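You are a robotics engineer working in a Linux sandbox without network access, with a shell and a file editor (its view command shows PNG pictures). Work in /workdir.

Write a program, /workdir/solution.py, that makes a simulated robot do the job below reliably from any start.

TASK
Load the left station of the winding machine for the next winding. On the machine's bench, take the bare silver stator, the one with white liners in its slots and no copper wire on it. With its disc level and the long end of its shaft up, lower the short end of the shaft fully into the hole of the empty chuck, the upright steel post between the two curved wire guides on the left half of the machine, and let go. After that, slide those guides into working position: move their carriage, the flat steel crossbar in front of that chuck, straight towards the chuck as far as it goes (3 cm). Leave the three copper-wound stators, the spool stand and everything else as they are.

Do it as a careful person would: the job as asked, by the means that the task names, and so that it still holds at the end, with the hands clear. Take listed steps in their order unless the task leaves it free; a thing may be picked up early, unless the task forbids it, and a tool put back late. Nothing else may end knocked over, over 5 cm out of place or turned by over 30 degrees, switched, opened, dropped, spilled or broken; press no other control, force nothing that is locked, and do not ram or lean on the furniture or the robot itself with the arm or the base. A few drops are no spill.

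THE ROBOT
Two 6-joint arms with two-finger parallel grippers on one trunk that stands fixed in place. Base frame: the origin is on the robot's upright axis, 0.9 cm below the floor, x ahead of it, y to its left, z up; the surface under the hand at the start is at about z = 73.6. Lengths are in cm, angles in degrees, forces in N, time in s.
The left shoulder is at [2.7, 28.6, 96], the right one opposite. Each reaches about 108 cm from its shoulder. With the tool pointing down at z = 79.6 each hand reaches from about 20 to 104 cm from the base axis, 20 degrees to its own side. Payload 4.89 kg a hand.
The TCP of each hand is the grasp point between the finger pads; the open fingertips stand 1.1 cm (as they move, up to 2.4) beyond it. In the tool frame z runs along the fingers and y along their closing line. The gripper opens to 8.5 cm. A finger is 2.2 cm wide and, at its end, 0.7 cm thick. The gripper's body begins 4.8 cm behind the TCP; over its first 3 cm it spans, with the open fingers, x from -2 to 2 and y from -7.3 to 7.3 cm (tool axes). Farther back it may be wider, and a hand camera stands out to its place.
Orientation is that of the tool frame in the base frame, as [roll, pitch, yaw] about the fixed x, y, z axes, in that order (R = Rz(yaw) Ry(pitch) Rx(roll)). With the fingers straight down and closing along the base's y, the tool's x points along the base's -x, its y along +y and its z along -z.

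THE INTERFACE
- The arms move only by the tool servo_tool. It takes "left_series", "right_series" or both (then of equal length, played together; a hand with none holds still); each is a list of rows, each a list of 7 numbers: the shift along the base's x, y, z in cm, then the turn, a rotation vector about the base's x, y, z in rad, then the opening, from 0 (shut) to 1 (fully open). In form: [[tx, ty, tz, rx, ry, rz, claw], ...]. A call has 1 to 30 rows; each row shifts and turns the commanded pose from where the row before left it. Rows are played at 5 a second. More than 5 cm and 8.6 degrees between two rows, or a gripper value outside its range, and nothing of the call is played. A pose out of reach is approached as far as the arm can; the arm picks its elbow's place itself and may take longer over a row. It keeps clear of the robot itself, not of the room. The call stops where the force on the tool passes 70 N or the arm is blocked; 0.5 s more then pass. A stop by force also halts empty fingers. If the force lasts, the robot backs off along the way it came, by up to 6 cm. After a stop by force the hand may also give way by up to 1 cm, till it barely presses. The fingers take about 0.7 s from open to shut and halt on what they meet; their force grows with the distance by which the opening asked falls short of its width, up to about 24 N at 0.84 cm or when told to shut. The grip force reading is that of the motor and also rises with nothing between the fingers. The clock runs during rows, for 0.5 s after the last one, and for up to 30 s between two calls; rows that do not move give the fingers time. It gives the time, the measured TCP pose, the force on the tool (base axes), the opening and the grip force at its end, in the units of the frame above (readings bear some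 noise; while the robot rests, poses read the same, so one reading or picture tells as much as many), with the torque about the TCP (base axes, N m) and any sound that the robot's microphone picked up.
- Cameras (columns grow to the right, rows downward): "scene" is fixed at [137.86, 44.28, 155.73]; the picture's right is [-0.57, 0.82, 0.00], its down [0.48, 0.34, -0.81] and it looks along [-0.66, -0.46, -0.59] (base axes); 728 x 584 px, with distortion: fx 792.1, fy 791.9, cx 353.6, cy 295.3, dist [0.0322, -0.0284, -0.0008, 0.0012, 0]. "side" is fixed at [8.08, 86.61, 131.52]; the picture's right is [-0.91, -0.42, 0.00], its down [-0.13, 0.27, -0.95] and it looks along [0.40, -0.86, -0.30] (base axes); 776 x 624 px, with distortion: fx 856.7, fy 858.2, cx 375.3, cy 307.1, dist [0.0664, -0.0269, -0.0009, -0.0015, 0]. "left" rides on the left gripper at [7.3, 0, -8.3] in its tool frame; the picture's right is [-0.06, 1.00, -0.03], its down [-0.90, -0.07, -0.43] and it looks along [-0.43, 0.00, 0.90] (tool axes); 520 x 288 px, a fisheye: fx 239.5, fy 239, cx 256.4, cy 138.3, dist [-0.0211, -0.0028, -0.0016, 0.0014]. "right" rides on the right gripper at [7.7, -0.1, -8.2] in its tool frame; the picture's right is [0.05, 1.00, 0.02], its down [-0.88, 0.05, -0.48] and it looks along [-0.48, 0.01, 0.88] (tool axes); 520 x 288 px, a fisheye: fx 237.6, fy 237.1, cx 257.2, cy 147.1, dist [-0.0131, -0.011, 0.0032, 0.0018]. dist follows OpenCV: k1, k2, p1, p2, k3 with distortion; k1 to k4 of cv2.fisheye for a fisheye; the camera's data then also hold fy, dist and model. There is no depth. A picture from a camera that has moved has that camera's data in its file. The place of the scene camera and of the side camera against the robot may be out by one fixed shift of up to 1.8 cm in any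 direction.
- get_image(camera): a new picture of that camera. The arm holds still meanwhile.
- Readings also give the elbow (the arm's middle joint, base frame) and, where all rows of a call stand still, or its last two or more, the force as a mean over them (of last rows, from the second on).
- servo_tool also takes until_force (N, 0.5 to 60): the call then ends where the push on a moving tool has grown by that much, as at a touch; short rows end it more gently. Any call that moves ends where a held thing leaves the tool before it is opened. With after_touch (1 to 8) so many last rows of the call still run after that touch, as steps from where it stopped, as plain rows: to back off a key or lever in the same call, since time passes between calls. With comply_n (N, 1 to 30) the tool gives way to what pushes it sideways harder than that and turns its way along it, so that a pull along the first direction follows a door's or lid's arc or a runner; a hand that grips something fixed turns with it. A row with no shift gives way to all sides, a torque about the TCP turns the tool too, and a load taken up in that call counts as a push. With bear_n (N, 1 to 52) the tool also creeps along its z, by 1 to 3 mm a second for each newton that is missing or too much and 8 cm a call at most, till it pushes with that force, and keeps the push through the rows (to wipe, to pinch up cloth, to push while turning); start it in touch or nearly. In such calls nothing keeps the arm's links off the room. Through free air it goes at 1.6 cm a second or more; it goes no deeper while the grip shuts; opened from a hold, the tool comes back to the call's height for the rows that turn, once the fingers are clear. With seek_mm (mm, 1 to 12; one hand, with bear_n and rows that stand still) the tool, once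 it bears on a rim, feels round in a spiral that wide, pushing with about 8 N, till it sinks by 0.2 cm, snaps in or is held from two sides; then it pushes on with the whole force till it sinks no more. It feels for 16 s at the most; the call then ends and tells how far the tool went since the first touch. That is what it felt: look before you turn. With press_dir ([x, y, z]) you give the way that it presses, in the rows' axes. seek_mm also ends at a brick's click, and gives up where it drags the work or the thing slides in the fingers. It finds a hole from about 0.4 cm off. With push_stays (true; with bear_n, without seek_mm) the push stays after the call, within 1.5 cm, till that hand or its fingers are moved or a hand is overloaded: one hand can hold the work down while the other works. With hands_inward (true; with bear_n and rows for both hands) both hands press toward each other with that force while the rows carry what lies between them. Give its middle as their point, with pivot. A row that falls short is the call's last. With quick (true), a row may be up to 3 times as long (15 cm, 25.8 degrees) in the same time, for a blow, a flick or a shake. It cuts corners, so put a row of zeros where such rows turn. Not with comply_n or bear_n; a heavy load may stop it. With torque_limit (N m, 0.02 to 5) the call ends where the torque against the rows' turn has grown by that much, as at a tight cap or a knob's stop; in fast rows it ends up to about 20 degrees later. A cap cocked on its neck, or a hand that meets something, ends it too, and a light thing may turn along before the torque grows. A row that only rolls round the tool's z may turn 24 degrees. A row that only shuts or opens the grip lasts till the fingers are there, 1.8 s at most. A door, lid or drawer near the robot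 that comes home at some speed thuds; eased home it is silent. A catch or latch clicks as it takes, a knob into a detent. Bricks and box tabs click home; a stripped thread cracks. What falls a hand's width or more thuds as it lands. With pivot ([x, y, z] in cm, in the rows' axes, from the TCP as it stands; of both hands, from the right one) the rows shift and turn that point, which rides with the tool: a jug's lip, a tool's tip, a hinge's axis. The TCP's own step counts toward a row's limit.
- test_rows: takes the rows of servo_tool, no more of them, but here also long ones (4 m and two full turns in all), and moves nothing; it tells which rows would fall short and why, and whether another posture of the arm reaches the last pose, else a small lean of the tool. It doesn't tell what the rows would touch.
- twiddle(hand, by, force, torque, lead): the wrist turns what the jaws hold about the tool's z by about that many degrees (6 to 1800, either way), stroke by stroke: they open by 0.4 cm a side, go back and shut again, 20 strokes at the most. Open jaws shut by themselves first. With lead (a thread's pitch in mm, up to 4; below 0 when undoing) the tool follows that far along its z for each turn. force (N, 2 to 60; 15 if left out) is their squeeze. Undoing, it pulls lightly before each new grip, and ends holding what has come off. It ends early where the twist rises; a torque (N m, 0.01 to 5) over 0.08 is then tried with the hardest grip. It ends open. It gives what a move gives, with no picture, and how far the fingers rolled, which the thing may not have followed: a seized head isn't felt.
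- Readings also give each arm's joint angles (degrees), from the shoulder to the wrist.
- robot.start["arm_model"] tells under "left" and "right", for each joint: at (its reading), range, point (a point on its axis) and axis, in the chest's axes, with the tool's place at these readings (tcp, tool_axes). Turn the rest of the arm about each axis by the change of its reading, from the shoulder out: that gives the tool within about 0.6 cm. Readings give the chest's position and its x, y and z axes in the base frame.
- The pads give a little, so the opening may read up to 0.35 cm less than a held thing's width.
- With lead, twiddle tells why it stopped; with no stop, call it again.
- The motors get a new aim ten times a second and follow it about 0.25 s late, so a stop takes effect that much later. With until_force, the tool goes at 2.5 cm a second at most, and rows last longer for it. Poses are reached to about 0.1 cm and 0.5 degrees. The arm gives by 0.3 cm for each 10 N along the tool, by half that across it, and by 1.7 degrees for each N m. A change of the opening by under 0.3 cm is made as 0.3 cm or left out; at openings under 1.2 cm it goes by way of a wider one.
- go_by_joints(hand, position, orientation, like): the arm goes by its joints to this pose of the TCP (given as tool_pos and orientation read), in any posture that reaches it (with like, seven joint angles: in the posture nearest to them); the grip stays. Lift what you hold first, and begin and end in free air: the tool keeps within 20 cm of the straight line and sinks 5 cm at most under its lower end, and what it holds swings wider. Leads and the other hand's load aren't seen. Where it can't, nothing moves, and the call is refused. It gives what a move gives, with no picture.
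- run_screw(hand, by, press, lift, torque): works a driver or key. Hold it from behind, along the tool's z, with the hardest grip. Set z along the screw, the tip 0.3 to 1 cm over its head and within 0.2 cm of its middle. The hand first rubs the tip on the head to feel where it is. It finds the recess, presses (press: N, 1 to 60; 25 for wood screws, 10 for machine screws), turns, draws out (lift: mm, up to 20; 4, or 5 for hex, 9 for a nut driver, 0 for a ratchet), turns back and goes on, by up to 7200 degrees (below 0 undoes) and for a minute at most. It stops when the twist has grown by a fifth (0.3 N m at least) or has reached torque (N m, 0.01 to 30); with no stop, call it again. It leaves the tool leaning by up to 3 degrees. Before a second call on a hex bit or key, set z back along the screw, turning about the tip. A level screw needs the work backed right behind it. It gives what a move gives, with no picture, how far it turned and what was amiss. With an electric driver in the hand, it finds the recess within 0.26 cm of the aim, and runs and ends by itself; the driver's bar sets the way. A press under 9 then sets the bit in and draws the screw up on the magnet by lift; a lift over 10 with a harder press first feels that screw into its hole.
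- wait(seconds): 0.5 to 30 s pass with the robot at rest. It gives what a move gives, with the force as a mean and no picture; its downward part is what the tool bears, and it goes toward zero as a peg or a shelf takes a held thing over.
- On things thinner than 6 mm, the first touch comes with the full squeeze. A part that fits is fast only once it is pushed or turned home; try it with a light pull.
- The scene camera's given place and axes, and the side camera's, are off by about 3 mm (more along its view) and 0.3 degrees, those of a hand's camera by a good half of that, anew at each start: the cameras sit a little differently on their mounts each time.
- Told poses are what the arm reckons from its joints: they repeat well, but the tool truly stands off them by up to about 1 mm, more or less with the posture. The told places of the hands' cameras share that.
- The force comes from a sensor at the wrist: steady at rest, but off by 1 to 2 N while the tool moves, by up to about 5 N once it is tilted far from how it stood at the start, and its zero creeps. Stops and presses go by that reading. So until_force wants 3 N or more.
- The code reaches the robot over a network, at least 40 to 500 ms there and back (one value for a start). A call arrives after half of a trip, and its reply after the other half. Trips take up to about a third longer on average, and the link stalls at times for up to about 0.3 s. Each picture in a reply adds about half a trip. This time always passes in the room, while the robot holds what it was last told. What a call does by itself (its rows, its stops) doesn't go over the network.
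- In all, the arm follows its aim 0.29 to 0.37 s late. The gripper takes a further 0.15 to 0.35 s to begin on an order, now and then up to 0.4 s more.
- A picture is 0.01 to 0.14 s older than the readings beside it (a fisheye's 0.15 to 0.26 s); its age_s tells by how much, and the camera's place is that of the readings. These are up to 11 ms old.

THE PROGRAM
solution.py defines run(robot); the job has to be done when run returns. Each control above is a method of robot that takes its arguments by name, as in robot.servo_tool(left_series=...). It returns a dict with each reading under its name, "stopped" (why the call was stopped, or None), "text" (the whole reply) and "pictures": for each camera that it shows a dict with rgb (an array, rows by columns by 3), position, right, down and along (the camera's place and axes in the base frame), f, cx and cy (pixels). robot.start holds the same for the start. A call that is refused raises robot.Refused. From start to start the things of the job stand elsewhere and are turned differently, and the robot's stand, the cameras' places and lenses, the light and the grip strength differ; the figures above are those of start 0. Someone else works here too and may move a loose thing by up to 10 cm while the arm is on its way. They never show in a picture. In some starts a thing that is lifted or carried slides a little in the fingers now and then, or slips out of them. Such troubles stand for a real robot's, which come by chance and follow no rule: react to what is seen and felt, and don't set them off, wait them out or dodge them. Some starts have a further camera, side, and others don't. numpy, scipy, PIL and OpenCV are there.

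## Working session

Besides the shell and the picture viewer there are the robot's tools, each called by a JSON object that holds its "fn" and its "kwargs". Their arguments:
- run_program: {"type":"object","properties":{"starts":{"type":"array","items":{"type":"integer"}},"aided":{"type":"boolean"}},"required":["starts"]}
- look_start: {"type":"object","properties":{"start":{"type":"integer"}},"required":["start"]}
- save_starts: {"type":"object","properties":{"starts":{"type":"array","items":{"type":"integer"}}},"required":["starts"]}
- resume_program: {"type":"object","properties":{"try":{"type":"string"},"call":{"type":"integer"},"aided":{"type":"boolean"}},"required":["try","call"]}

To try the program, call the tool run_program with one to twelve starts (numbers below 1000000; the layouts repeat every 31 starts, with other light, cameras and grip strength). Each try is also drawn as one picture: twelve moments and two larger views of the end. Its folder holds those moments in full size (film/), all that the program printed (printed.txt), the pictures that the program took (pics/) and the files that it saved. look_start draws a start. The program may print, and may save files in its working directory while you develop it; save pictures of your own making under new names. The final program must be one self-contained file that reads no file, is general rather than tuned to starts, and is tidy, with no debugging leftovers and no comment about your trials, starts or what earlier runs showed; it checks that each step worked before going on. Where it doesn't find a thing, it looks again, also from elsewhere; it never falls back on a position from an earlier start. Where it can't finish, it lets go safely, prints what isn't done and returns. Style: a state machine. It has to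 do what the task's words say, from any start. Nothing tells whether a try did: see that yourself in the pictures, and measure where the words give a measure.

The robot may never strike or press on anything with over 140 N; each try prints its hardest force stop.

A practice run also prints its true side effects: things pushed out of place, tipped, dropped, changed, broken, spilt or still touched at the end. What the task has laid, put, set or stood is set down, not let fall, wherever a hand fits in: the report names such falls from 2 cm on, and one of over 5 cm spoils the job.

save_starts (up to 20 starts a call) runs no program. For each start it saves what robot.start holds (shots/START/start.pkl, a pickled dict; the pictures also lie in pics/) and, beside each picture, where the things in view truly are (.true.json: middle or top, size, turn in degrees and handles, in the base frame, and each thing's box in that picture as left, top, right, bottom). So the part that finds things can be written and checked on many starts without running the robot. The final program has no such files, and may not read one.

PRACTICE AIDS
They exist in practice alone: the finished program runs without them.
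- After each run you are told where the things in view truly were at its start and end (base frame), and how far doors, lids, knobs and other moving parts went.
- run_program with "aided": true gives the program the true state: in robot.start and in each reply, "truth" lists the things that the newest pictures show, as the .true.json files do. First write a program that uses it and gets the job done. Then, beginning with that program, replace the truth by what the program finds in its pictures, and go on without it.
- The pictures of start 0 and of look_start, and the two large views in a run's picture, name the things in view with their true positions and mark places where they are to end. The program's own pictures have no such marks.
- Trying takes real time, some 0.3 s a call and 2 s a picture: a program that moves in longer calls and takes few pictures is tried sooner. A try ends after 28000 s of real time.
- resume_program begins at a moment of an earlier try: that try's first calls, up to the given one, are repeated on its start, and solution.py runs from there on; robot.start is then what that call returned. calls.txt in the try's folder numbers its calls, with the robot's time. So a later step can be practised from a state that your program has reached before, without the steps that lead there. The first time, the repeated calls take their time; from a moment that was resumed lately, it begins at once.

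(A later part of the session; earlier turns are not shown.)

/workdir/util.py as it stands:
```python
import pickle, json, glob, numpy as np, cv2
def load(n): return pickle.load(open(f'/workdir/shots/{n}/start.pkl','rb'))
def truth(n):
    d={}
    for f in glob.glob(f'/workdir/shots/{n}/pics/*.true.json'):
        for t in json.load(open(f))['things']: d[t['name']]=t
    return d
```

View /workdir/v/scene0.png

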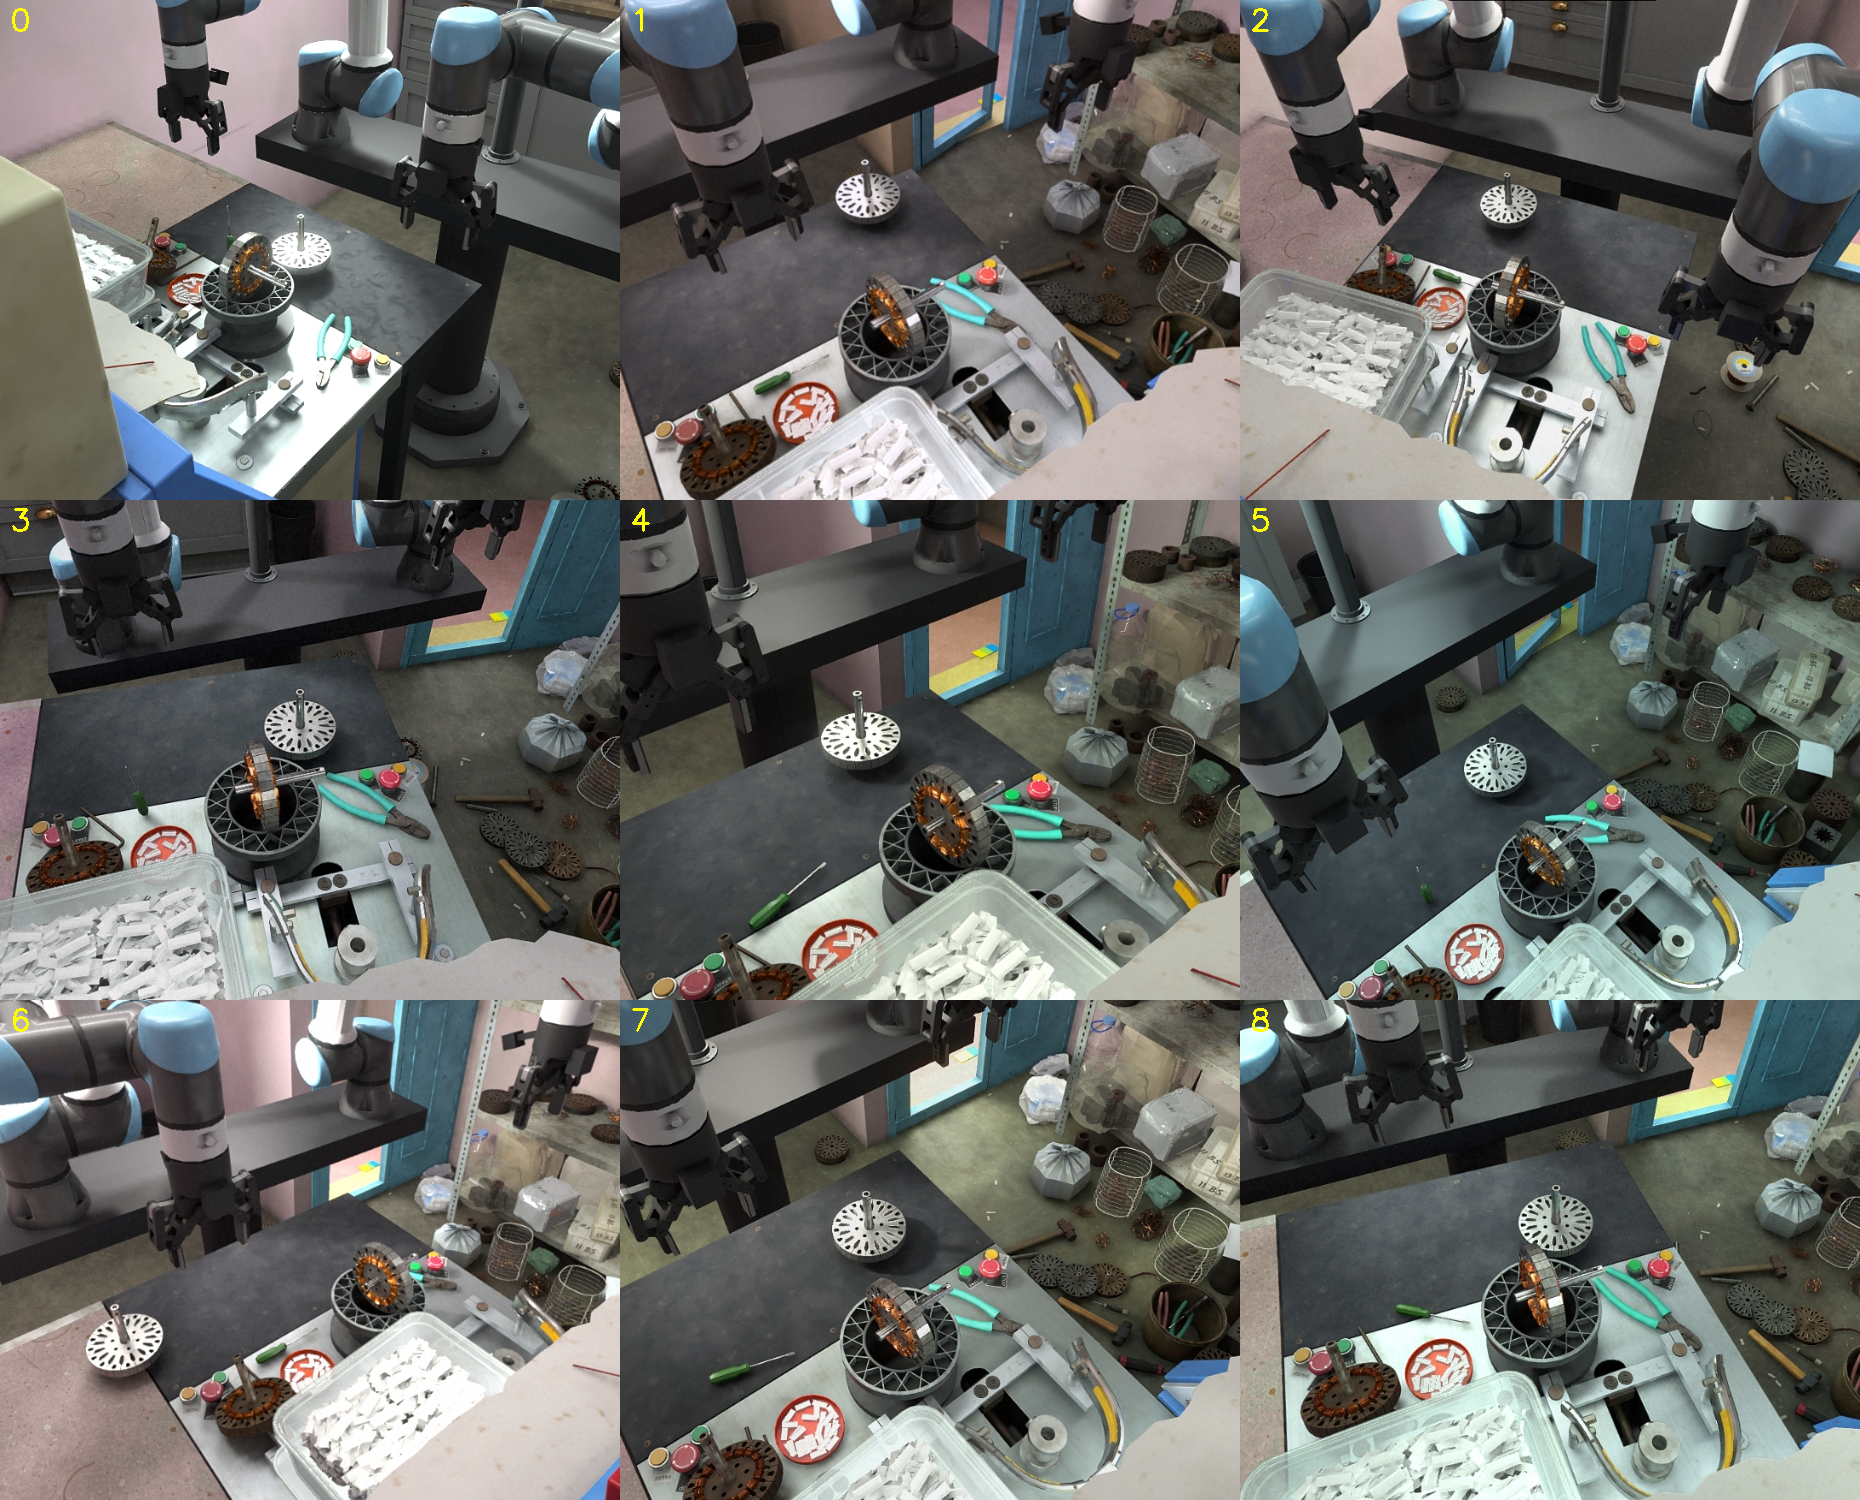

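View /workdir/v/side0.png

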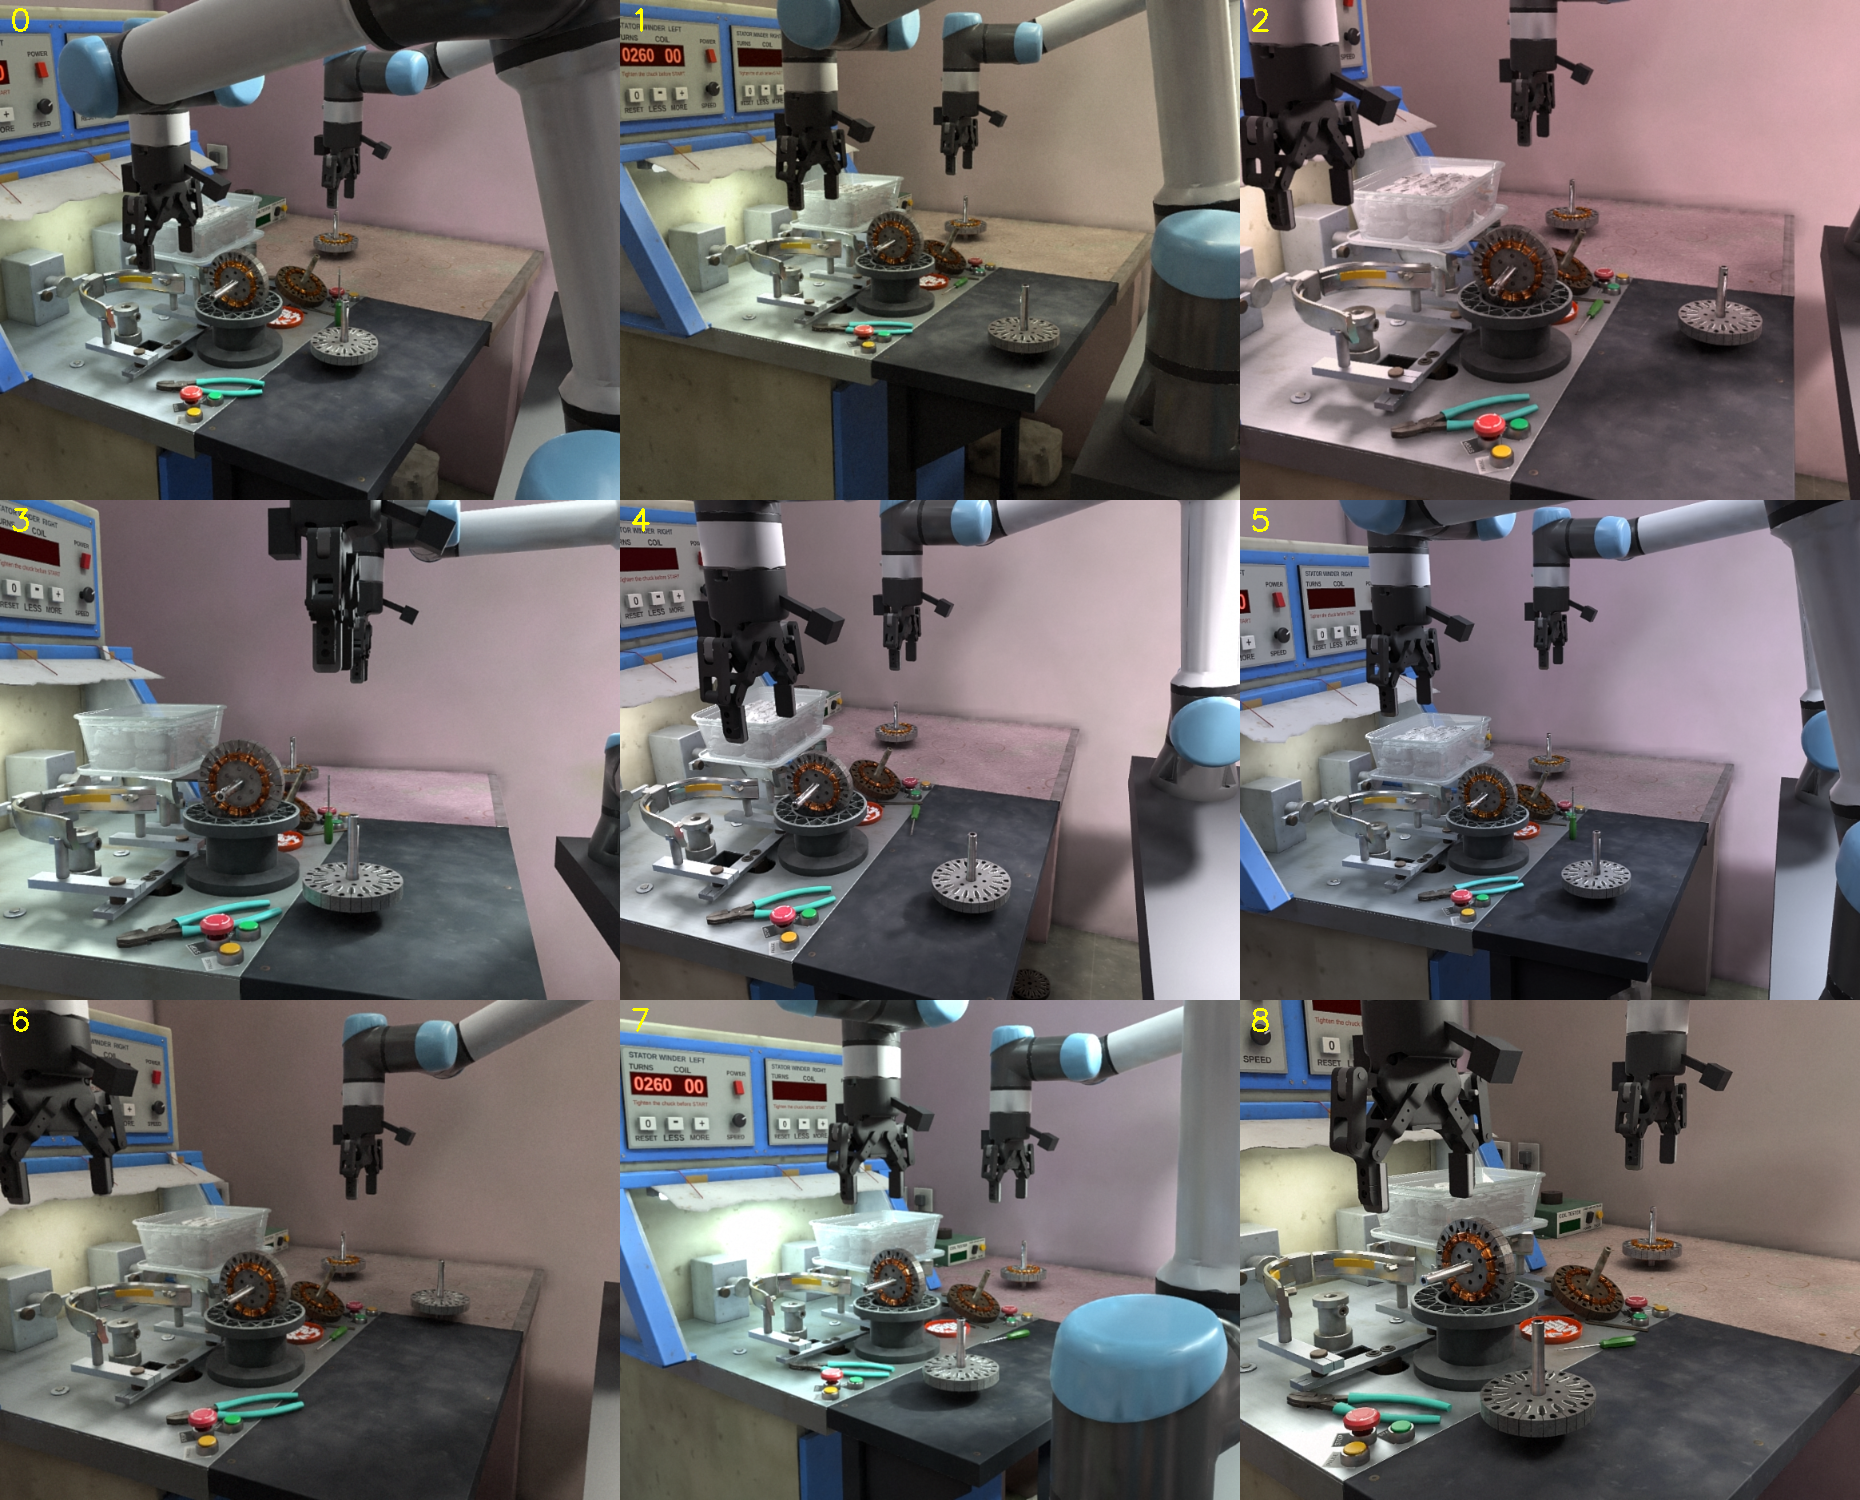

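```bash
cd /workdir; python3 -c "
from util import *
def crop(n,cam,x0,y0,x1,y1,W=900):
    im=load(n)['pictures'][cam]['rgb']; h,w=im.shape[:2]
    c=im[int(y0*h):int(y1*h),int(x0*w):int(x1*w)]
    return cv2.resize(c,(W,int(W*.8)),interpolation=cv2.INTER_CUBIC)
a=np.hstack([crop(8,'side',0,.35,.5,.85),crop(3,'side',0,.42,.5,.92)])
b=np.hstack([crop(8,'scene',.42,.55,.87,1),crop(7,'scene',.45,.55,.9,1)])
cv2.imwrite('v/a.png',np.vstack([a,b])[...,::-1])
for n in range(20):
    s=load(n); print(n,[(c,p['rgb'].shape[:2],p['f']) for c,p in s['pictures'].items()])
"
```

```text
0 [('scene', (584, 728), 792.1), ('right', (288, 520), 237.6), ('left', (288, 520), 239.5), ('side', (624, 776), 856.7)]
1 [('scene', (584, 728), 664.3), ('right', (288, 520), 245.1), ('left', (288, 520), 254.8), ('side', (624, 776), 873.9)]
2 [('scene', (584, 728), 587.8), ('right', (288, 520), 246.3), ('left', (288, 520), 233.3), ('side', (624, 776), 856.7)]
3 [('scene', (584, 728), 614.6), ('right', (288, 520), 232.4), ('left', (288, 520), 251.2), ('side', (624, 776), 768.7)]
4 [('scene', (584, 728), 792.1), ('right', (288, 520), 231.8), ('left', (288, 520), 232.0), ('side', (624, 776), 685.6)]
5 [('scene', (584, 728), 639.8), ('right', (288, 520), 215.7), ('left', (288, 520), 242.3), ('side', (624, 776), 856.7)]
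6 [('scene', (584, 728), 625.1), ('right', (288, 520), 232.6), ('left', (288, 520), 253.0), ('side', (624, 776), 699.7)]
7 [('scene', (584, 728), 708.9), ('right', (288, 520), 249.1), ('left', (288, 520), 228.5), ('side', (624, 776), 865.2)]
8 [('scene', (584, 728), 643.1), ('right', (288, 520), 230.0), ('left', (288, 520), 235.9), ('side', (624, 776), 839.8)]
9 [('scene', (584, 728), 725.8), ('right', (288, 520), 251.8), ('left', (288, 520), 247.3), ('side', (624, 776), 848.2)]
10 [('scene', (584, 728), 784.2), ('right', (288, 520), 237.2), ('left', (288, 520), 253.8), ('side', (624, 776), 698.5)]
11 [('scene', (584, 728), 586.6), ('right', (288, 520), 235.6), ('left', (288, 520), 240.3), ('side', (624, 776), 806.0)]
12 [('scene', (584, 728), 743.3), ('right', (288, 520), 232.2), ('left', (288, 520), 242.0), ('side', (624, 776), 636.1)]
13 [('scene', (584, 728), 493.2), ('right', (288, 520), 238.1), ('left', (288, 520), 232.9), ('side', (624, 776), 742.0)]
14 [('scene', (584, 728), 751.7), ('right', (288, 520), 253.6), ('left', (288, 520), 236.4), ('side', (624, 776), 737.2)]
15 [('scene', (584, 728), 581.6), ('right', (288, 520), 250.5), ('left', (288, 520), 240.5), ('side', (624, 776), 848.2)]
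16 [('scene', (584, 728), 613.0), ('right', (288, 520), 247.8), ('left', (288, 520), 252.2), ('side', (624, 776), 856.7)]
17 [('scene', (584, 728), 589.0), ('right', (288, 520), 220.6), ('left', (288, 520), 249.5), ('side', (624, 776), 720.3)]
18 [('scene', (584, 728), 711.8), ('right', (288, 520), 225.4), ('left', (288, 520), 236.1), ('side', (624, 776), 791.9)]
19 [('scene', (584, 728), 722.9), ('right', (288, 520), 250.9), ('left', (288, 520), 248.1), ('side', (624, 776), 669.0)]
```

View /workdir/v/a.png

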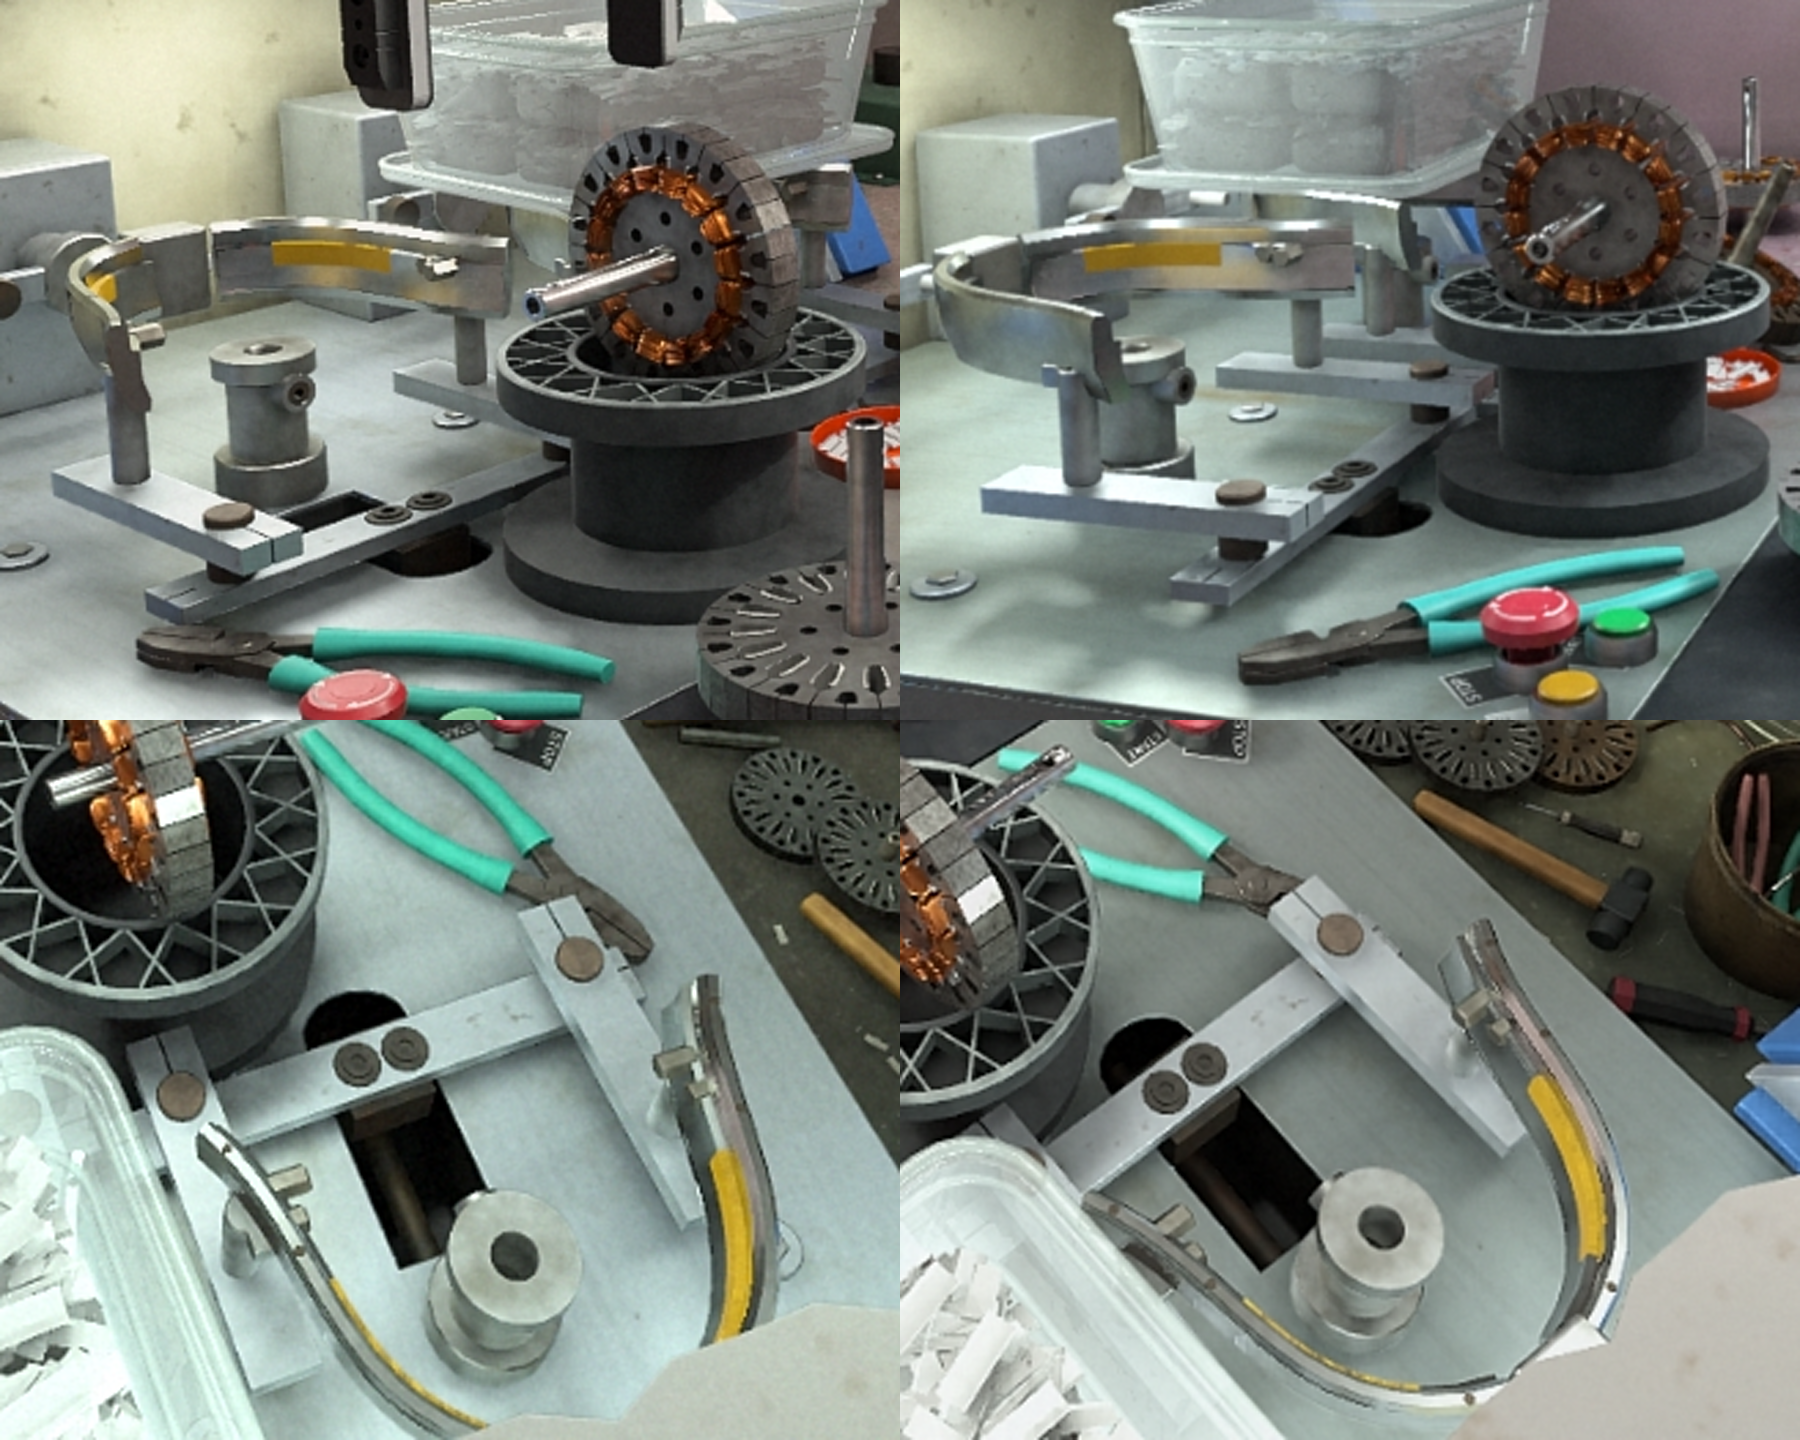

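```bash
cd /workdir; cat >> util.py <<'EOF'
from scipy.spatial.transform import Rotation as Rot
class Cam:
    def __init__(s,p):
        s.rgb=p.get('rgb'); s.pos=np.array(p['position'],float)
        M=np.array([p['right'],p['down'],p['along']],float); u,_,vt=np.linalg.svd(M); s.R=u@vt
        s.f=np.array([p['f'],p.get('fy',p['f'])]); s.c=np.array([p['cx'],p['cy']])
        s.fish=p.get('model')=='fisheye'; s.k=np.array(p.get('dist',[0]*5),float)
    def proj(s,P):
        q=(np.asarray(P,float)-s.pos)@s.R.T; k=s.k
        if s.fish:
            r=np.hypot(q[...,0],q[...,1])+1e-12; t=np.arctan2(r,q[...,2]); t2=t*t
            d=q[...,:2]*(t*(1+t2*(k[0]+t2*(k[1]+t2*(k[2]+t2*k[3]))))/r)[...,None]
        else:
            x=q[...,0]/q[...,2]; y=q[...,1]/q[...,2]; r2=x*x+y*y; g=1+r2*(k[0]+r2*(k[1]+r2*k[4]))
            d=np.stack([x*g+2*k[2]*x*y+k[3]*(r2+2*x*x),y*g+k[2]*(r2+2*y*y)+2*k[3]*x*y],-1)
        return d*s.f+s.c
    def ray(s,uv):
        uv=np.asarray(uv,float); sh=uv.shape[:-1]; d=((uv-s.c)/s.f).reshape(-1,2); k=s.k
        if s.fish:
            r=np.hypot(*d.T)+1e-12; t=r.copy()
            for _ in range(8):
                t2=t*t; t=r/(1+t2*(k[0]+t2*(k[1]+t2*(k[2]+t2*k[3]))))
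            q=np.c_[d*(np.sin(t)/r)[:,None],np.cos(t)]
        else:
            q=cv2.undistortPoints(d[:,None],np.eye(3),k)[:,0]; q=np.c_[q,np.ones(len(q))]; q/=np.linalg.norm(q,axis=1)[:,None]
        return (q@s.R).reshape(sh+(3,))
    def onz(s,uv,z):
        r=s.ray(uv); return s.pos+r*((z-s.pos[2])/r[...,2])[...,None]
def tri(cs,uvs):
    A=np.zeros((3,3)); b=np.zeros(3)
    for c,uv in zip(cs,uvs):
        r=c.ray(uv); M=np.eye(3)-np.outer(r,r); A+=M; b+=M@c.pos
    P=np.linalg.solve(A,b); return P,[round(float(np.linalg.norm(c.proj(P)-uv)),1) for c,uv in zip(cs,uvs)]
def loadpic(path):
    p=json.load(open(path.replace('.png','.json'))); p['rgb']=cv2.imread(path)[...,::-1].copy(); return Cam(p)
def fk(m,q,chest=(0.02,0,96)):
    R=np.eye(3); t=np.zeros(3); pts=[]
    for a0,p,ax,a in zip(m['at'],m['point'],m['axis'],q):
        p=np.array(p); pts.append(R@p+t+chest)
        Rj=Rot.from_rotvec(np.array(ax)*np.radians(a-a0)).as_matrix()
        t=t+R@(p-Rj@p); R=R@Rj
    return R@np.array(m['tcp'])+t+chest, R@np.array(m['tool_axes']).T, pts
def toolR(az,tilt,flip=False):
    R=Rot.from_euler('z',az,degrees=True).as_matrix()@Rot.from_euler('y',-tilt,degrees=True).as_matrix()@np.diag([-1.,1,-1])
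    return R@np.diag([-1.,-1,1]) if flip else R
from scipy.optimize import least_squares
def ik(m,P,R,q0=None):
    idx=[0,1,3,4,5,6]; q0=np.array(m['at'] if q0 is None else q0,float)
    lo=np.array(m['range'])[idx,0]; hi=np.array(m['range'])[idx,1]
    def res(x):
        q=np.zeros(7); q[idx]=x; p,r,_=fk(m,q); return np.r_[p-P,30*Rot.from_matrix(r@R.T).as_rotvec()]
    s=least_squares(res,np.clip(q0[idx],lo+1e-3,hi-1e-3),bounds=(lo,hi)); q=np.zeros(7); q[idx]=s.x
    return q,np.linalg.norm(s.fun)
np.set_printoptions(precision=2,suppress=True,linewidth=160)
EOF
python3 -c "
from util import *
s=load(8); sc=Cam(s['pictures']['scene']); sd=Cam(s['pictures']['side'])
def sdp(x,y): return ((x+.5)/900*388-.5,218+(y+.5)/720*312-.5)
def scp(x,y): return (305+(x+.5)/900*328-.5,321+(y-720+.5)/720*263-.5)
for n,a,b in (('chuck',(262,348),(513,1256)),('boltL',(228,513),(579,959)),('scrL',(388,512),(406,1049)),('scrR',(429,499),(358,1062)),('guideLtip',(117,325),(706,976)),('guideRtip',(508,238),(208,1127)),('armLend',(52,470),(738,1196))):
    print(n,tri([sd,sc],[sdp(*a),scp(*b)]))
for n in range(20):
    s=load(n); t=truth(n); c=np.array(t['left chuck bore']['top']); b=t['bare lined stator']; L=b['size'][2]
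    for hand,by in (('left',42),):
        m=s['arm_model'][hand]; out=[]
        for tilt in (35,45,55,65,75):
            az=np.degrees(np.arctan2(c[1]-by,c[0]-6))
            q,e=ik(m,c+[0,0,L-1.5+7],toolR(az,tilt)); q2,e2=ik(m,c+[0,0,L-1.5],toolR(az,tilt)); out.append('%d: e%.1f el%.0f/%.0f'%(tilt,e,q[3],q2[3]))
        print(n,hand,'d=%.1f az=%.0f'%(np.hypot(c[0]-6,c[1]-by),az),out)
"
```

```text
chuck (array([98.9 , -0.91, 88.86]), [1.4, 1.6])
boltL (array([87.07,  9.74, 85.75]), [1.4, 1.1])
scrL (array([87.04,  0.92, 82.93]), [0.9, 0.8])
scrR (array([86.78, -1.47, 82.91]), [0.9, 0.8])
guideLtip (array([92.92, 10.73, 93.96]), [2.1, 1.9])
guideRtip (array([ 91.16, -11.28,  94.01]), [0.2, 0.2])
armLend (array([99.46, 10.65, 85.34]), [3.6, 3.4])
0 left d=98.5 az=-32 ['35: e0.0 el41/45', '45: e0.0 el51/53', '55: e0.0 el57/57', '65: e0.0 el59/59', '75: e0.0 el58/56']
1 left d=89.5 az=-26 ['35: e0.0 el70/72', '45: e0.0 el76/77', '55: e0.0 el80/80', '65: e0.0 el81/80', '75: e0.0 el80/78']
2 left d=81.3 az=-22 ['35: e0.0 el87/89', '45: e0.0 el93/94', '55: e0.0 el97/97', '65: e0.0 el98/98', '75: e0.0 el98/96']
3 left d=105.5 az=-32 ['35: e3.4 el2/2', '45: e0.8 el2/12', '55: e0.0 el21/28', '65: e0.0 el30/33', '75: e0.0 el31/33']
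4 left d=95.1 az=-29 ['35: e0.0 el54/56', '45: e0.0 el62/63', '55: e0.0 el66/66', '65: e0.0 el68/67', '75: e0.0 el67/65']
5 left d=95.6 az=-29 ['35: e0.0 el53/55', '45: e0.0 el61/62', '55: e0.0 el65/65', '65: e0.0 el67/65', '75: e0.0 el66/63']
6 left d=88.0 az=-26 ['35: e0.0 el73/75', '45: e0.0 el79/80', '55: e0.0 el83/83', '65: e0.0 el85/84', '75: e0.0 el84/82']
7 left d=96.7 az=-26 ['35: e0.0 el47/51', '45: e0.0 el56/58', '55: e0.0 el62/62', '65: e0.0 el64/63', '75: e0.0 el63/61']
8 left d=102.3 az=-25 ['35: e0.7 el2/17', '45: e0.0 el28/35', '55: e0.0 el39/43', '65: e0.0 el44/47', '75: e0.0 el46/46']
9 left d=99.2 az=-31 ['35: e0.0 el28/37', '45: e0.0 el43/48', '55: e0.0 el51/54', '65: e0.0 el55/57', '75: e0.0 el56/56']
10 left d=100.1 az=-26 ['35: e0.0 el25/34', '45: e0.0 el40/45', '55: e0.0 el49/52', '65: e0.0 el53/54', '75: e0.0 el53/53']
11 left d=94.1 az=-24 ['35: e0.0 el55/58', '45: e0.0 el63/65', '55: e0.0 el68/69', '65: e0.0 el71/70', '75: e0.0 el70/69']
12 left d=95.9 az=-27 ['35: e0.0 el52/54', '45: e0.0 el60/61', '55: e0.0 el64/64', '65: e0.0 el66/64', '75: e0.0 el65/62']
13 left d=97.2 az=-31 ['35: e0.0 el47/50', '45: e0.0 el56/57', '55: e0.0 el61/61', '65: e0.0 el63/61', '75: e0.0 el62/59']
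14 left d=89.6 az=-18 ['35: e0.0 el61/66', '45: e0.0 el69/74', '55: e0.0 el76/79', '65: e0.0 el79/81', '75: e0.0 el80/81']
15 left d=90.2 az=-27 ['35: e0.0 el68/70', '45: e0.0 el74/75', '55: e0.0 el79/78', '65: e0.0 el80/79', '75: e0.0 el79/77']
16 left d=97.9 az=-27 ['35: e0.0 el46/48', '45: e0.0 el54/55', '55: e0.0 el59/58', '65: e0.0 el61/59', '75: e0.0 el59/56']
17 left d=91.3 az=-20 ['35: e0.0 el65/67', '45: e0.0 el72/73', '55: e0.0 el76/76', '65: e0.0 el78/76', '75: e0.0 el77/74']
18 left d=99.3 az=-30 ['35: e0.0 el38/41', '45: e0.0 el48/50', '55: e0.0 el54/55', '65: e0.0 el57/56', '75: e0.0 el56/53']
19 left d=90.3 az=-19 ['35: e0.0 el67/69', '45: e0.0 el74/75', '55: e0.0 el78/78', '65: e0.0 el80/79', '75: e0.0 el79/77']
```

```bash
cd /workdir; python3 -c "
from util import *
s=load(0); sc=Cam(s['pictures']['scene']); sd=Cam(s['pictures']['side'])
print(tri([sc,sd],[(180,423),(27,253)]))
print(tri([sc,sd],[(333,331),(272,368)]))
print(tri([sc,sd],[(353,253),(432,376)]))
"
cat > solution.py <<'EOF'
import numpy as np, pickle
from scipy.spatial.transform import Rotation as Rot
def toolR(az,tilt):
    return Rot.from_euler('z',az,degrees=True).as_matrix()@Rot.from_euler('y',-tilt,degrees=True).as_matrix()@np.diag([-1.,1,-1])
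class Arm:
    def __init__(s,robot,hand):
        s.robot=robot; s.hand=hand; s.r=robot.start; s.claw=1.0; s.sync()
    def sync(s):
        s.p=np.array(s.r[s.hand+'_tool_pos']); s.R=Rot.from_euler('xyz',s.r[s.hand+'_orientation'],degrees=True).as_matrix()
    def move(s,p,R=None,step=3.0,**kw):
        R=s.R if R is None else R
        d=np.array(p)-s.p; w=Rot.from_matrix(R@s.R.T).as_rotvec()
        n=int(max(1,np.ceil(np.linalg.norm(d)/step),np.ceil(np.degrees(np.linalg.norm(w))/6)))
        rows=[list(d/n)+list(w/n)+[s.claw]]*n+[[0]*6+[s.claw]]*2
        for i in range(0,len(rows),30):
            s.r=s.robot.servo_tool(**{s.hand+'_series':rows[i:i+30]},**kw)
            if s.r['stopped']: print(s.r['text']); s.sync(); return False
        s.p=np.array(p,float); s.R=R; return True
def run(robot):
    T={t['name']:t for t in robot.start['truth']} if isinstance(robot.start['truth'],list) else {t['name']:t for t in robot.start['truth']['things']}
    c=np.array(T['left chuck bore']['top']); b=T['bare lined stator']; yaw=T['left chuck bore']['yaw']+90
    M=Rot.from_euler('z',yaw,degrees=True).as_matrix()
    a=Arm(robot,'left'); shots=[]
    def shot(cams=('left',)):
        for cam in cams:
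            r=robot.get_image(camera=cam); shots.append(r['pictures'][cam])
    for off,az,tilt in (((-20,10,30),-20,20),((-12,5,24),-30,25),((-10,5,18),-30,25),((-6,3,18),-30,35),((-4,2,22),-30,55)):
        a.move(c+M@np.array(off),toolR(yaw+az,tilt)); print(a.p,a.r['text'],list(a.r.get('pictures',{})),list(a.r)); shot()
    shot(('side','scene'))
    top=np.array(b['centre'][:2]+[b['foot_top_z'][1]])
    az=np.degrees(np.arctan2(top[1]-42,top[0]-6))
    a.move(c+M@np.array((-20,10,30)))
    a.move(top+[0,0,22],toolR(az,0)); shot()
    a.move(top+[0,0,8],toolR(az,0)); shot()
    a.move(top+[0,0,8],toolR(az,25)); shot()
    R=toolR(az,55)
    a.move(top+[0,0,-2.5]-8*R[:,2],R); shot(('left','side','scene'))
    pickle.dump(shots,open('shots.pkl','wb'))
EOF
```

```text
(array([102.8 ,  -0.5 , 101.57]), [2.7, 1.8])
(array([68.08, -8.07, 86.97]), [3.3, 3.4])
(array([ 48.16, -18.5 ,  85.42]), [2.1, 2.5])
```

{"fn": "run_program", "kwargs": {"starts": [0], "aided": true}}

```text
start 0: the program ran to its end; ended at 33 s after 23 calls; force stops 0; side effects: none; picture: runs/002_start0/film.png
truly, at the start (base frame, cm): bare lined stator middle [48.4, -18.6, 79.7], turned -24.0 degrees; left chuck bore top [89.8, -9.7, 78.1], turned -95.0 degrees; left wire guide carriage middle [86.2, -9.5, 79.4], slid to 0.0 (shut 0.0, open 2.9); small green screwdriver middle [54.6, -31.7, 80.1], turned -120.0 degrees; right emergency stop head middle [60.5, -45.3, 75.9], turned to -0.0 degrees (shut 0.0, open 45.0); rusty wound stator middle [66.6, -42.2, 79.4], turned -163.0 degrees; right start button middle [58.3, -42.4, 74.6], slid to -0.0 (shut 0.0, open 0.4); right emergency stop middle [60.5, -45.3, 75.5], slid to -0.0 (shut 0.0, open 0.5); long hex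 key middle [61.1, -39.4, 73.9], turned 173.0 degrees; right pause button middle [57.4, -47.9, 74.6], slid to -0.0 (shut 0.0, open 0.4); wound stator middle [68.5, -13.2, 87.1], turned 127.0 degrees; slot liner middle [83.5, -37.8, 92.7], turned -95.0 degrees; short hex key middle [66.4, -37.5, 73.8], turned 169.0 degrees; slot liner middle [83.4, -42.5, 92.7], turned -107.0 degrees; slot liner middle [83.7, -32.4, 92.7], turned -99.0 degrees; left emergency stop head middle [65.2, 5.6, 75.9], turned to -0.0 degrees (shut 0.0, open 45.0)
truly, at the end (base frame, cm): bare lined stator middle [45.5, -10.9, 79.4], turned -20.0 degrees; left chuck bore top [89.8, -9.7, 78.1], turned -95.0 degrees; left wire guide carriage middle [86.2, -9.5, 79.4], slid to 0.0 (shut 0.0, open 2.9); small green screwdriver middle [54.6, -31.7, 80.1], turned -120.0 degrees; wound stator middle [68.5, -13.2, 87.1], turned 127.0 degrees; right emergency stop head middle [60.5, -45.3, 75.9], turned to -0.0 degrees (shut 0.0, open 45.0); rusty wound stator middle [66.6, -42.2, 79.4], turned -163.0 degrees; right start button middle [58.3, -42.4, 74.6], slid to -0.0 (shut 0.0, open 0.4); grey spool stand middle [68.4, -15.8, 78.4], turned -95.0 degrees; right emergency stop middle [60.5, -45.3, 75.5], slid to -0.0 (shut 0.0, open 0.5); long hex key middle [61.1, -39.4, 73.9], turned 173.0 degrees; right pause button middle [57.4, -47.9, 74.6], slid to -0.0 (shut 0.0, open 0.4); left start button middle [62.4, 3.0, 74.6], slid to -0.0 (shut 0.0, open 0.4); slot liner middle [83.5, -37.8, 92.7], turned -95.0 degrees; short hex key middle [66.4, -37.5, 73.8], turned 169.0 degrees; cutting pliers middle [65.8, -0.9, 74.2], turned 22.0 degrees
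truly, parts that move: left wire guide carriage slides from 0 (shut) to 29 (open) mm: 0 at the start, 0 to 0 on the way, 0 at the end; right emergency stop head turns from 0 (shut) to 45 (open) degrees: -0 at the start, -0 to -0 on the way, -0 at the end; right start button slides from 0 (shut) to 4 (open) mm: -0 at the start, -0 to -0 on the way, -0 at the end; right emergency stop slides from 0 (shut) to 5 (open) mm: -0 at the start, -0 to -0 on the way, -0 at the end; right pause button slides from 0 (shut) to 4 (open) mm: -0 at the start, -0 to -0 on the way, -0 at the end; left emergency stop head turns from 0 (shut) to 45 (open) degrees: -0 at the start, -0 to -0 on the way, -0 at the end; left chuck screw turns from 0 (shut) to 360 (open) degrees: 0 at the start, 0 to 0 on the way, 0 at the end; left chuck turns from 0 (shut) to 360 (open) degrees: 0 at the start, 0 to 0 on the way, 0 at the end
e: [-1.05, 0.81, -0.5]
left_moment: [-0.13, -0.17, 0.04]
left_gripper_width: 8.53
left_grip_force: 0.0
left_joint angles: [21.2, 48.4, 0.0, 62.3, 145.0, 82.2, -11.2]
left_elbow: [35.4, 29.8, 124.2]
right_tool_pos: [56.6, -36.92, 99.58]
right_orientation: [180.0, 0.0, 180.0]
right_wrist_force: [0.6, -0.1, -0.4]
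right_mean force: [0.5, 0.07, -0.13]
right_moment: [0.01, 0.06, 0.01]
right_gripper_width: 8.53
right_grip_force: 0.1
right_joint angles: [-9.5, 3.6, 0.0, 108.3, 111.9, 90.0, -9.5]
right_elbow: [8.82, -41.8, 138.4]
left joints allow a turn about the tool's z of: [160.0, -180.0]
chest position: [0.02, 0.0, 96.0]
chest axes: [[1.0, 0.0, 0.0], [0.0, 1.0, 0.0], [0.0, 0.0, 1.0]] [] ['stopped', 'text', 't', 'left_tool_pos', 'left_orientation', 'left_wrist_force', 'left_mean force', 'left_moment', 'left_gripper_width', 'left_grip_force', 'left_joint angles', 'left_elbow', 'right_tool_pos', 'right_orientation', 'right_wrist_force', 'right_mean force', 'right_moment', 'right_gripper_width', 'right_grip_force', 'right_joint angles', 'right_elbow', "left joints allow a turn about the tool's z of", 'chest position', 'chest axes', 'truth', 'pictures']
[ 85.98953269  -7.35898763 100.1       ] t: 13.4
left_tool_pos: [86.01, -7.32, 100.14]
left_orientation: [179.7, 55.1, 145.0]
left_wrist_force: [-1.8, 0.3, -0.8]
left_mean force: [-1.74, 0.25, -0.4]
left_moment: [-0.09, -0.19, 0.12]
left_gripper_width: 8.53
left_grip_force: 0.0
left_joint angles: [20.4, 49.3, 0.0, 67.8, 171.4, 78.3, -8.5]
left_elbow: [35.9, 30.1, 123.7]
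right_tool_pos: [56.6, -36.92, 99.58]
right_orientation: [180.0, 0.0, 180.0]
right_wrist_force: [0.5, 0.0, -0.3]
right_mean force: [0.52, 0.08, -0.18]
right_moment: [0.0, 0.05, 0.01]
right_gripper_width: 8.53
right_grip_force: 0.1
right_joint angles: [-9.5, 3.6, 0.0, 108.3, 111.9, 90.0, -9.5]
right_elbow: [8.82, -41.8, 138.4]
left joints allow a turn about the tool's z of: [160.0, -180.0]
chest position: [0.02, 0.0, 96.0]
chest axes: [[1.0, 0.0, 0.0], [0.0, 1.0, 0.0], [0.0, 0.0, 1.0]] [] ['stopped', 'text', 't', 'left_tool_pos', 'left_orientation', 'left_wrist_force', 'left_mean force', 'left_moment', 'left_gripper_width', 'left_grip_force', 'left_joint angles', 'left_elbow', 'right_tool_pos', 'right_orientation', 'right_wrist_force', 'right_mean force', 'right_moment', 'right_gripper_width', 'right_grip_force', 'right_joint angles', 'right_elbow', "left joints allow a turn about the tool's z of", 'chest position', 'chest axes', 'truth', 'pictures']
```

View /workdir/runs/002_start0/film.png

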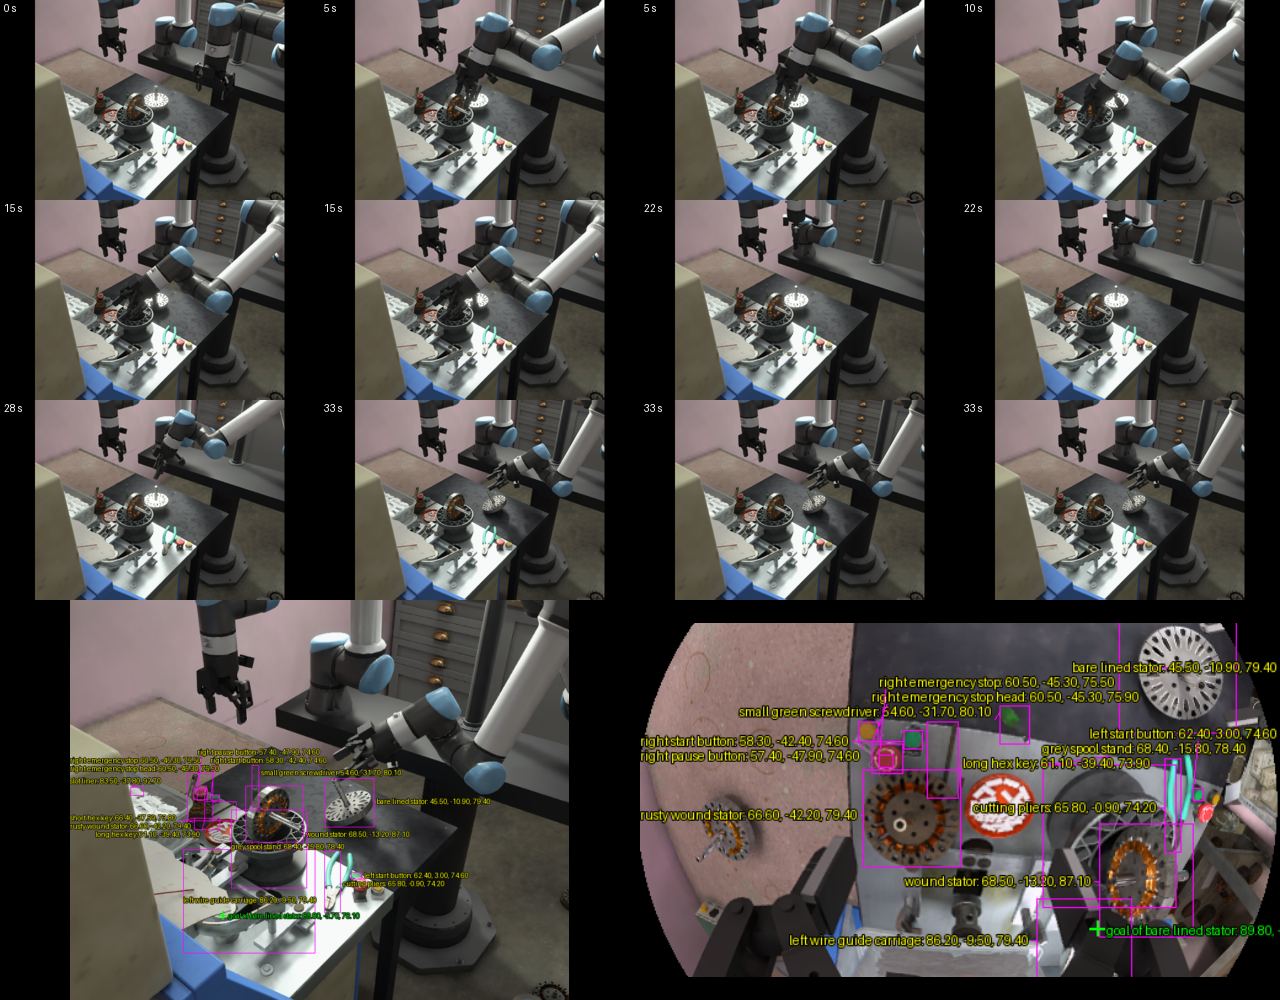

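```bash
cd /workdir; ls runs runs/002_start0 runs/002_start0/pics runs/002_start0/film; cut -c1-150 runs/002_start0/calls.txt; python3 -c "
from util import *
S=pickle.load(open('runs/002_start0/shots.pkl','rb'))
L=[cv2.resize(p['rgb'],None,fx=1.75,fy=1.75,interpolation=cv2.INTER_CUBIC) for p in S if p['model']=='fisheye']
L=[L[i] for i in (0,1,2,4,5,6,7,8)]
cv2.imwrite('v/a.png',np.vstack([np.hstack(L[i:i+2]) for i in range(0,8,2)])[...,::-1])
"
```

```text
runs:
002_start0

runs/002_start0:
calls.txt
film
film.png
pics
printed.txt
shots.pkl
solution.py

runs/002_start0/film:
00_0s.png
01_5s.png
02_5s.png
03_10s.png
04_15s.png
05_15s.png
06_22s.png
07_22s.png
08_28s.png
09_33s.png
10_33s.png
11_33s.png

runs/002_start0/pics:
000_left.json
000_left.png
000_right.json
000_right.png
000_scene.json
000_scene.png
000_side.json
000_side.png
002_left.json
002_left.png
005_left.json
005_left.png
007_left.json
007_left.png
010_left.json
010_left.png
012_left.json
012_left.png
013_side.json
013_side.png
014_scene.json
014_scene.png
018_left.json
018_left.png
020_left.json
020_left.png
023_left.json
023_left.png
025_left.json
025_left.png
026_side.json
026_side.png
027_scene.json
027_scene.png
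1 2.5 s servo_tool
2 2.9 s get_image
3 5.3 s servo_tool
4 5.7 s get_image
5 8.0 s servo_tool
6 8.4 s get_image
7 10.5 s servo_tool
8 11.0 s get_image
9 13.4 s servo_tool
10 13.8 s get_image
11 14.4 s get_image
12 15.0 s get_image
13 18.0 s servo_tool
14 21.6 s servo_tool
15 22.1 s get_image
16 24.8 s servo_tool
17 25.2 s get_image
18 27.8 s servo_tool
19 28.2 s get_image
20 31.1 s servo_tool
21 31.5 s get_image
22 32.2 s get_image
23 32.8 s get_image
```

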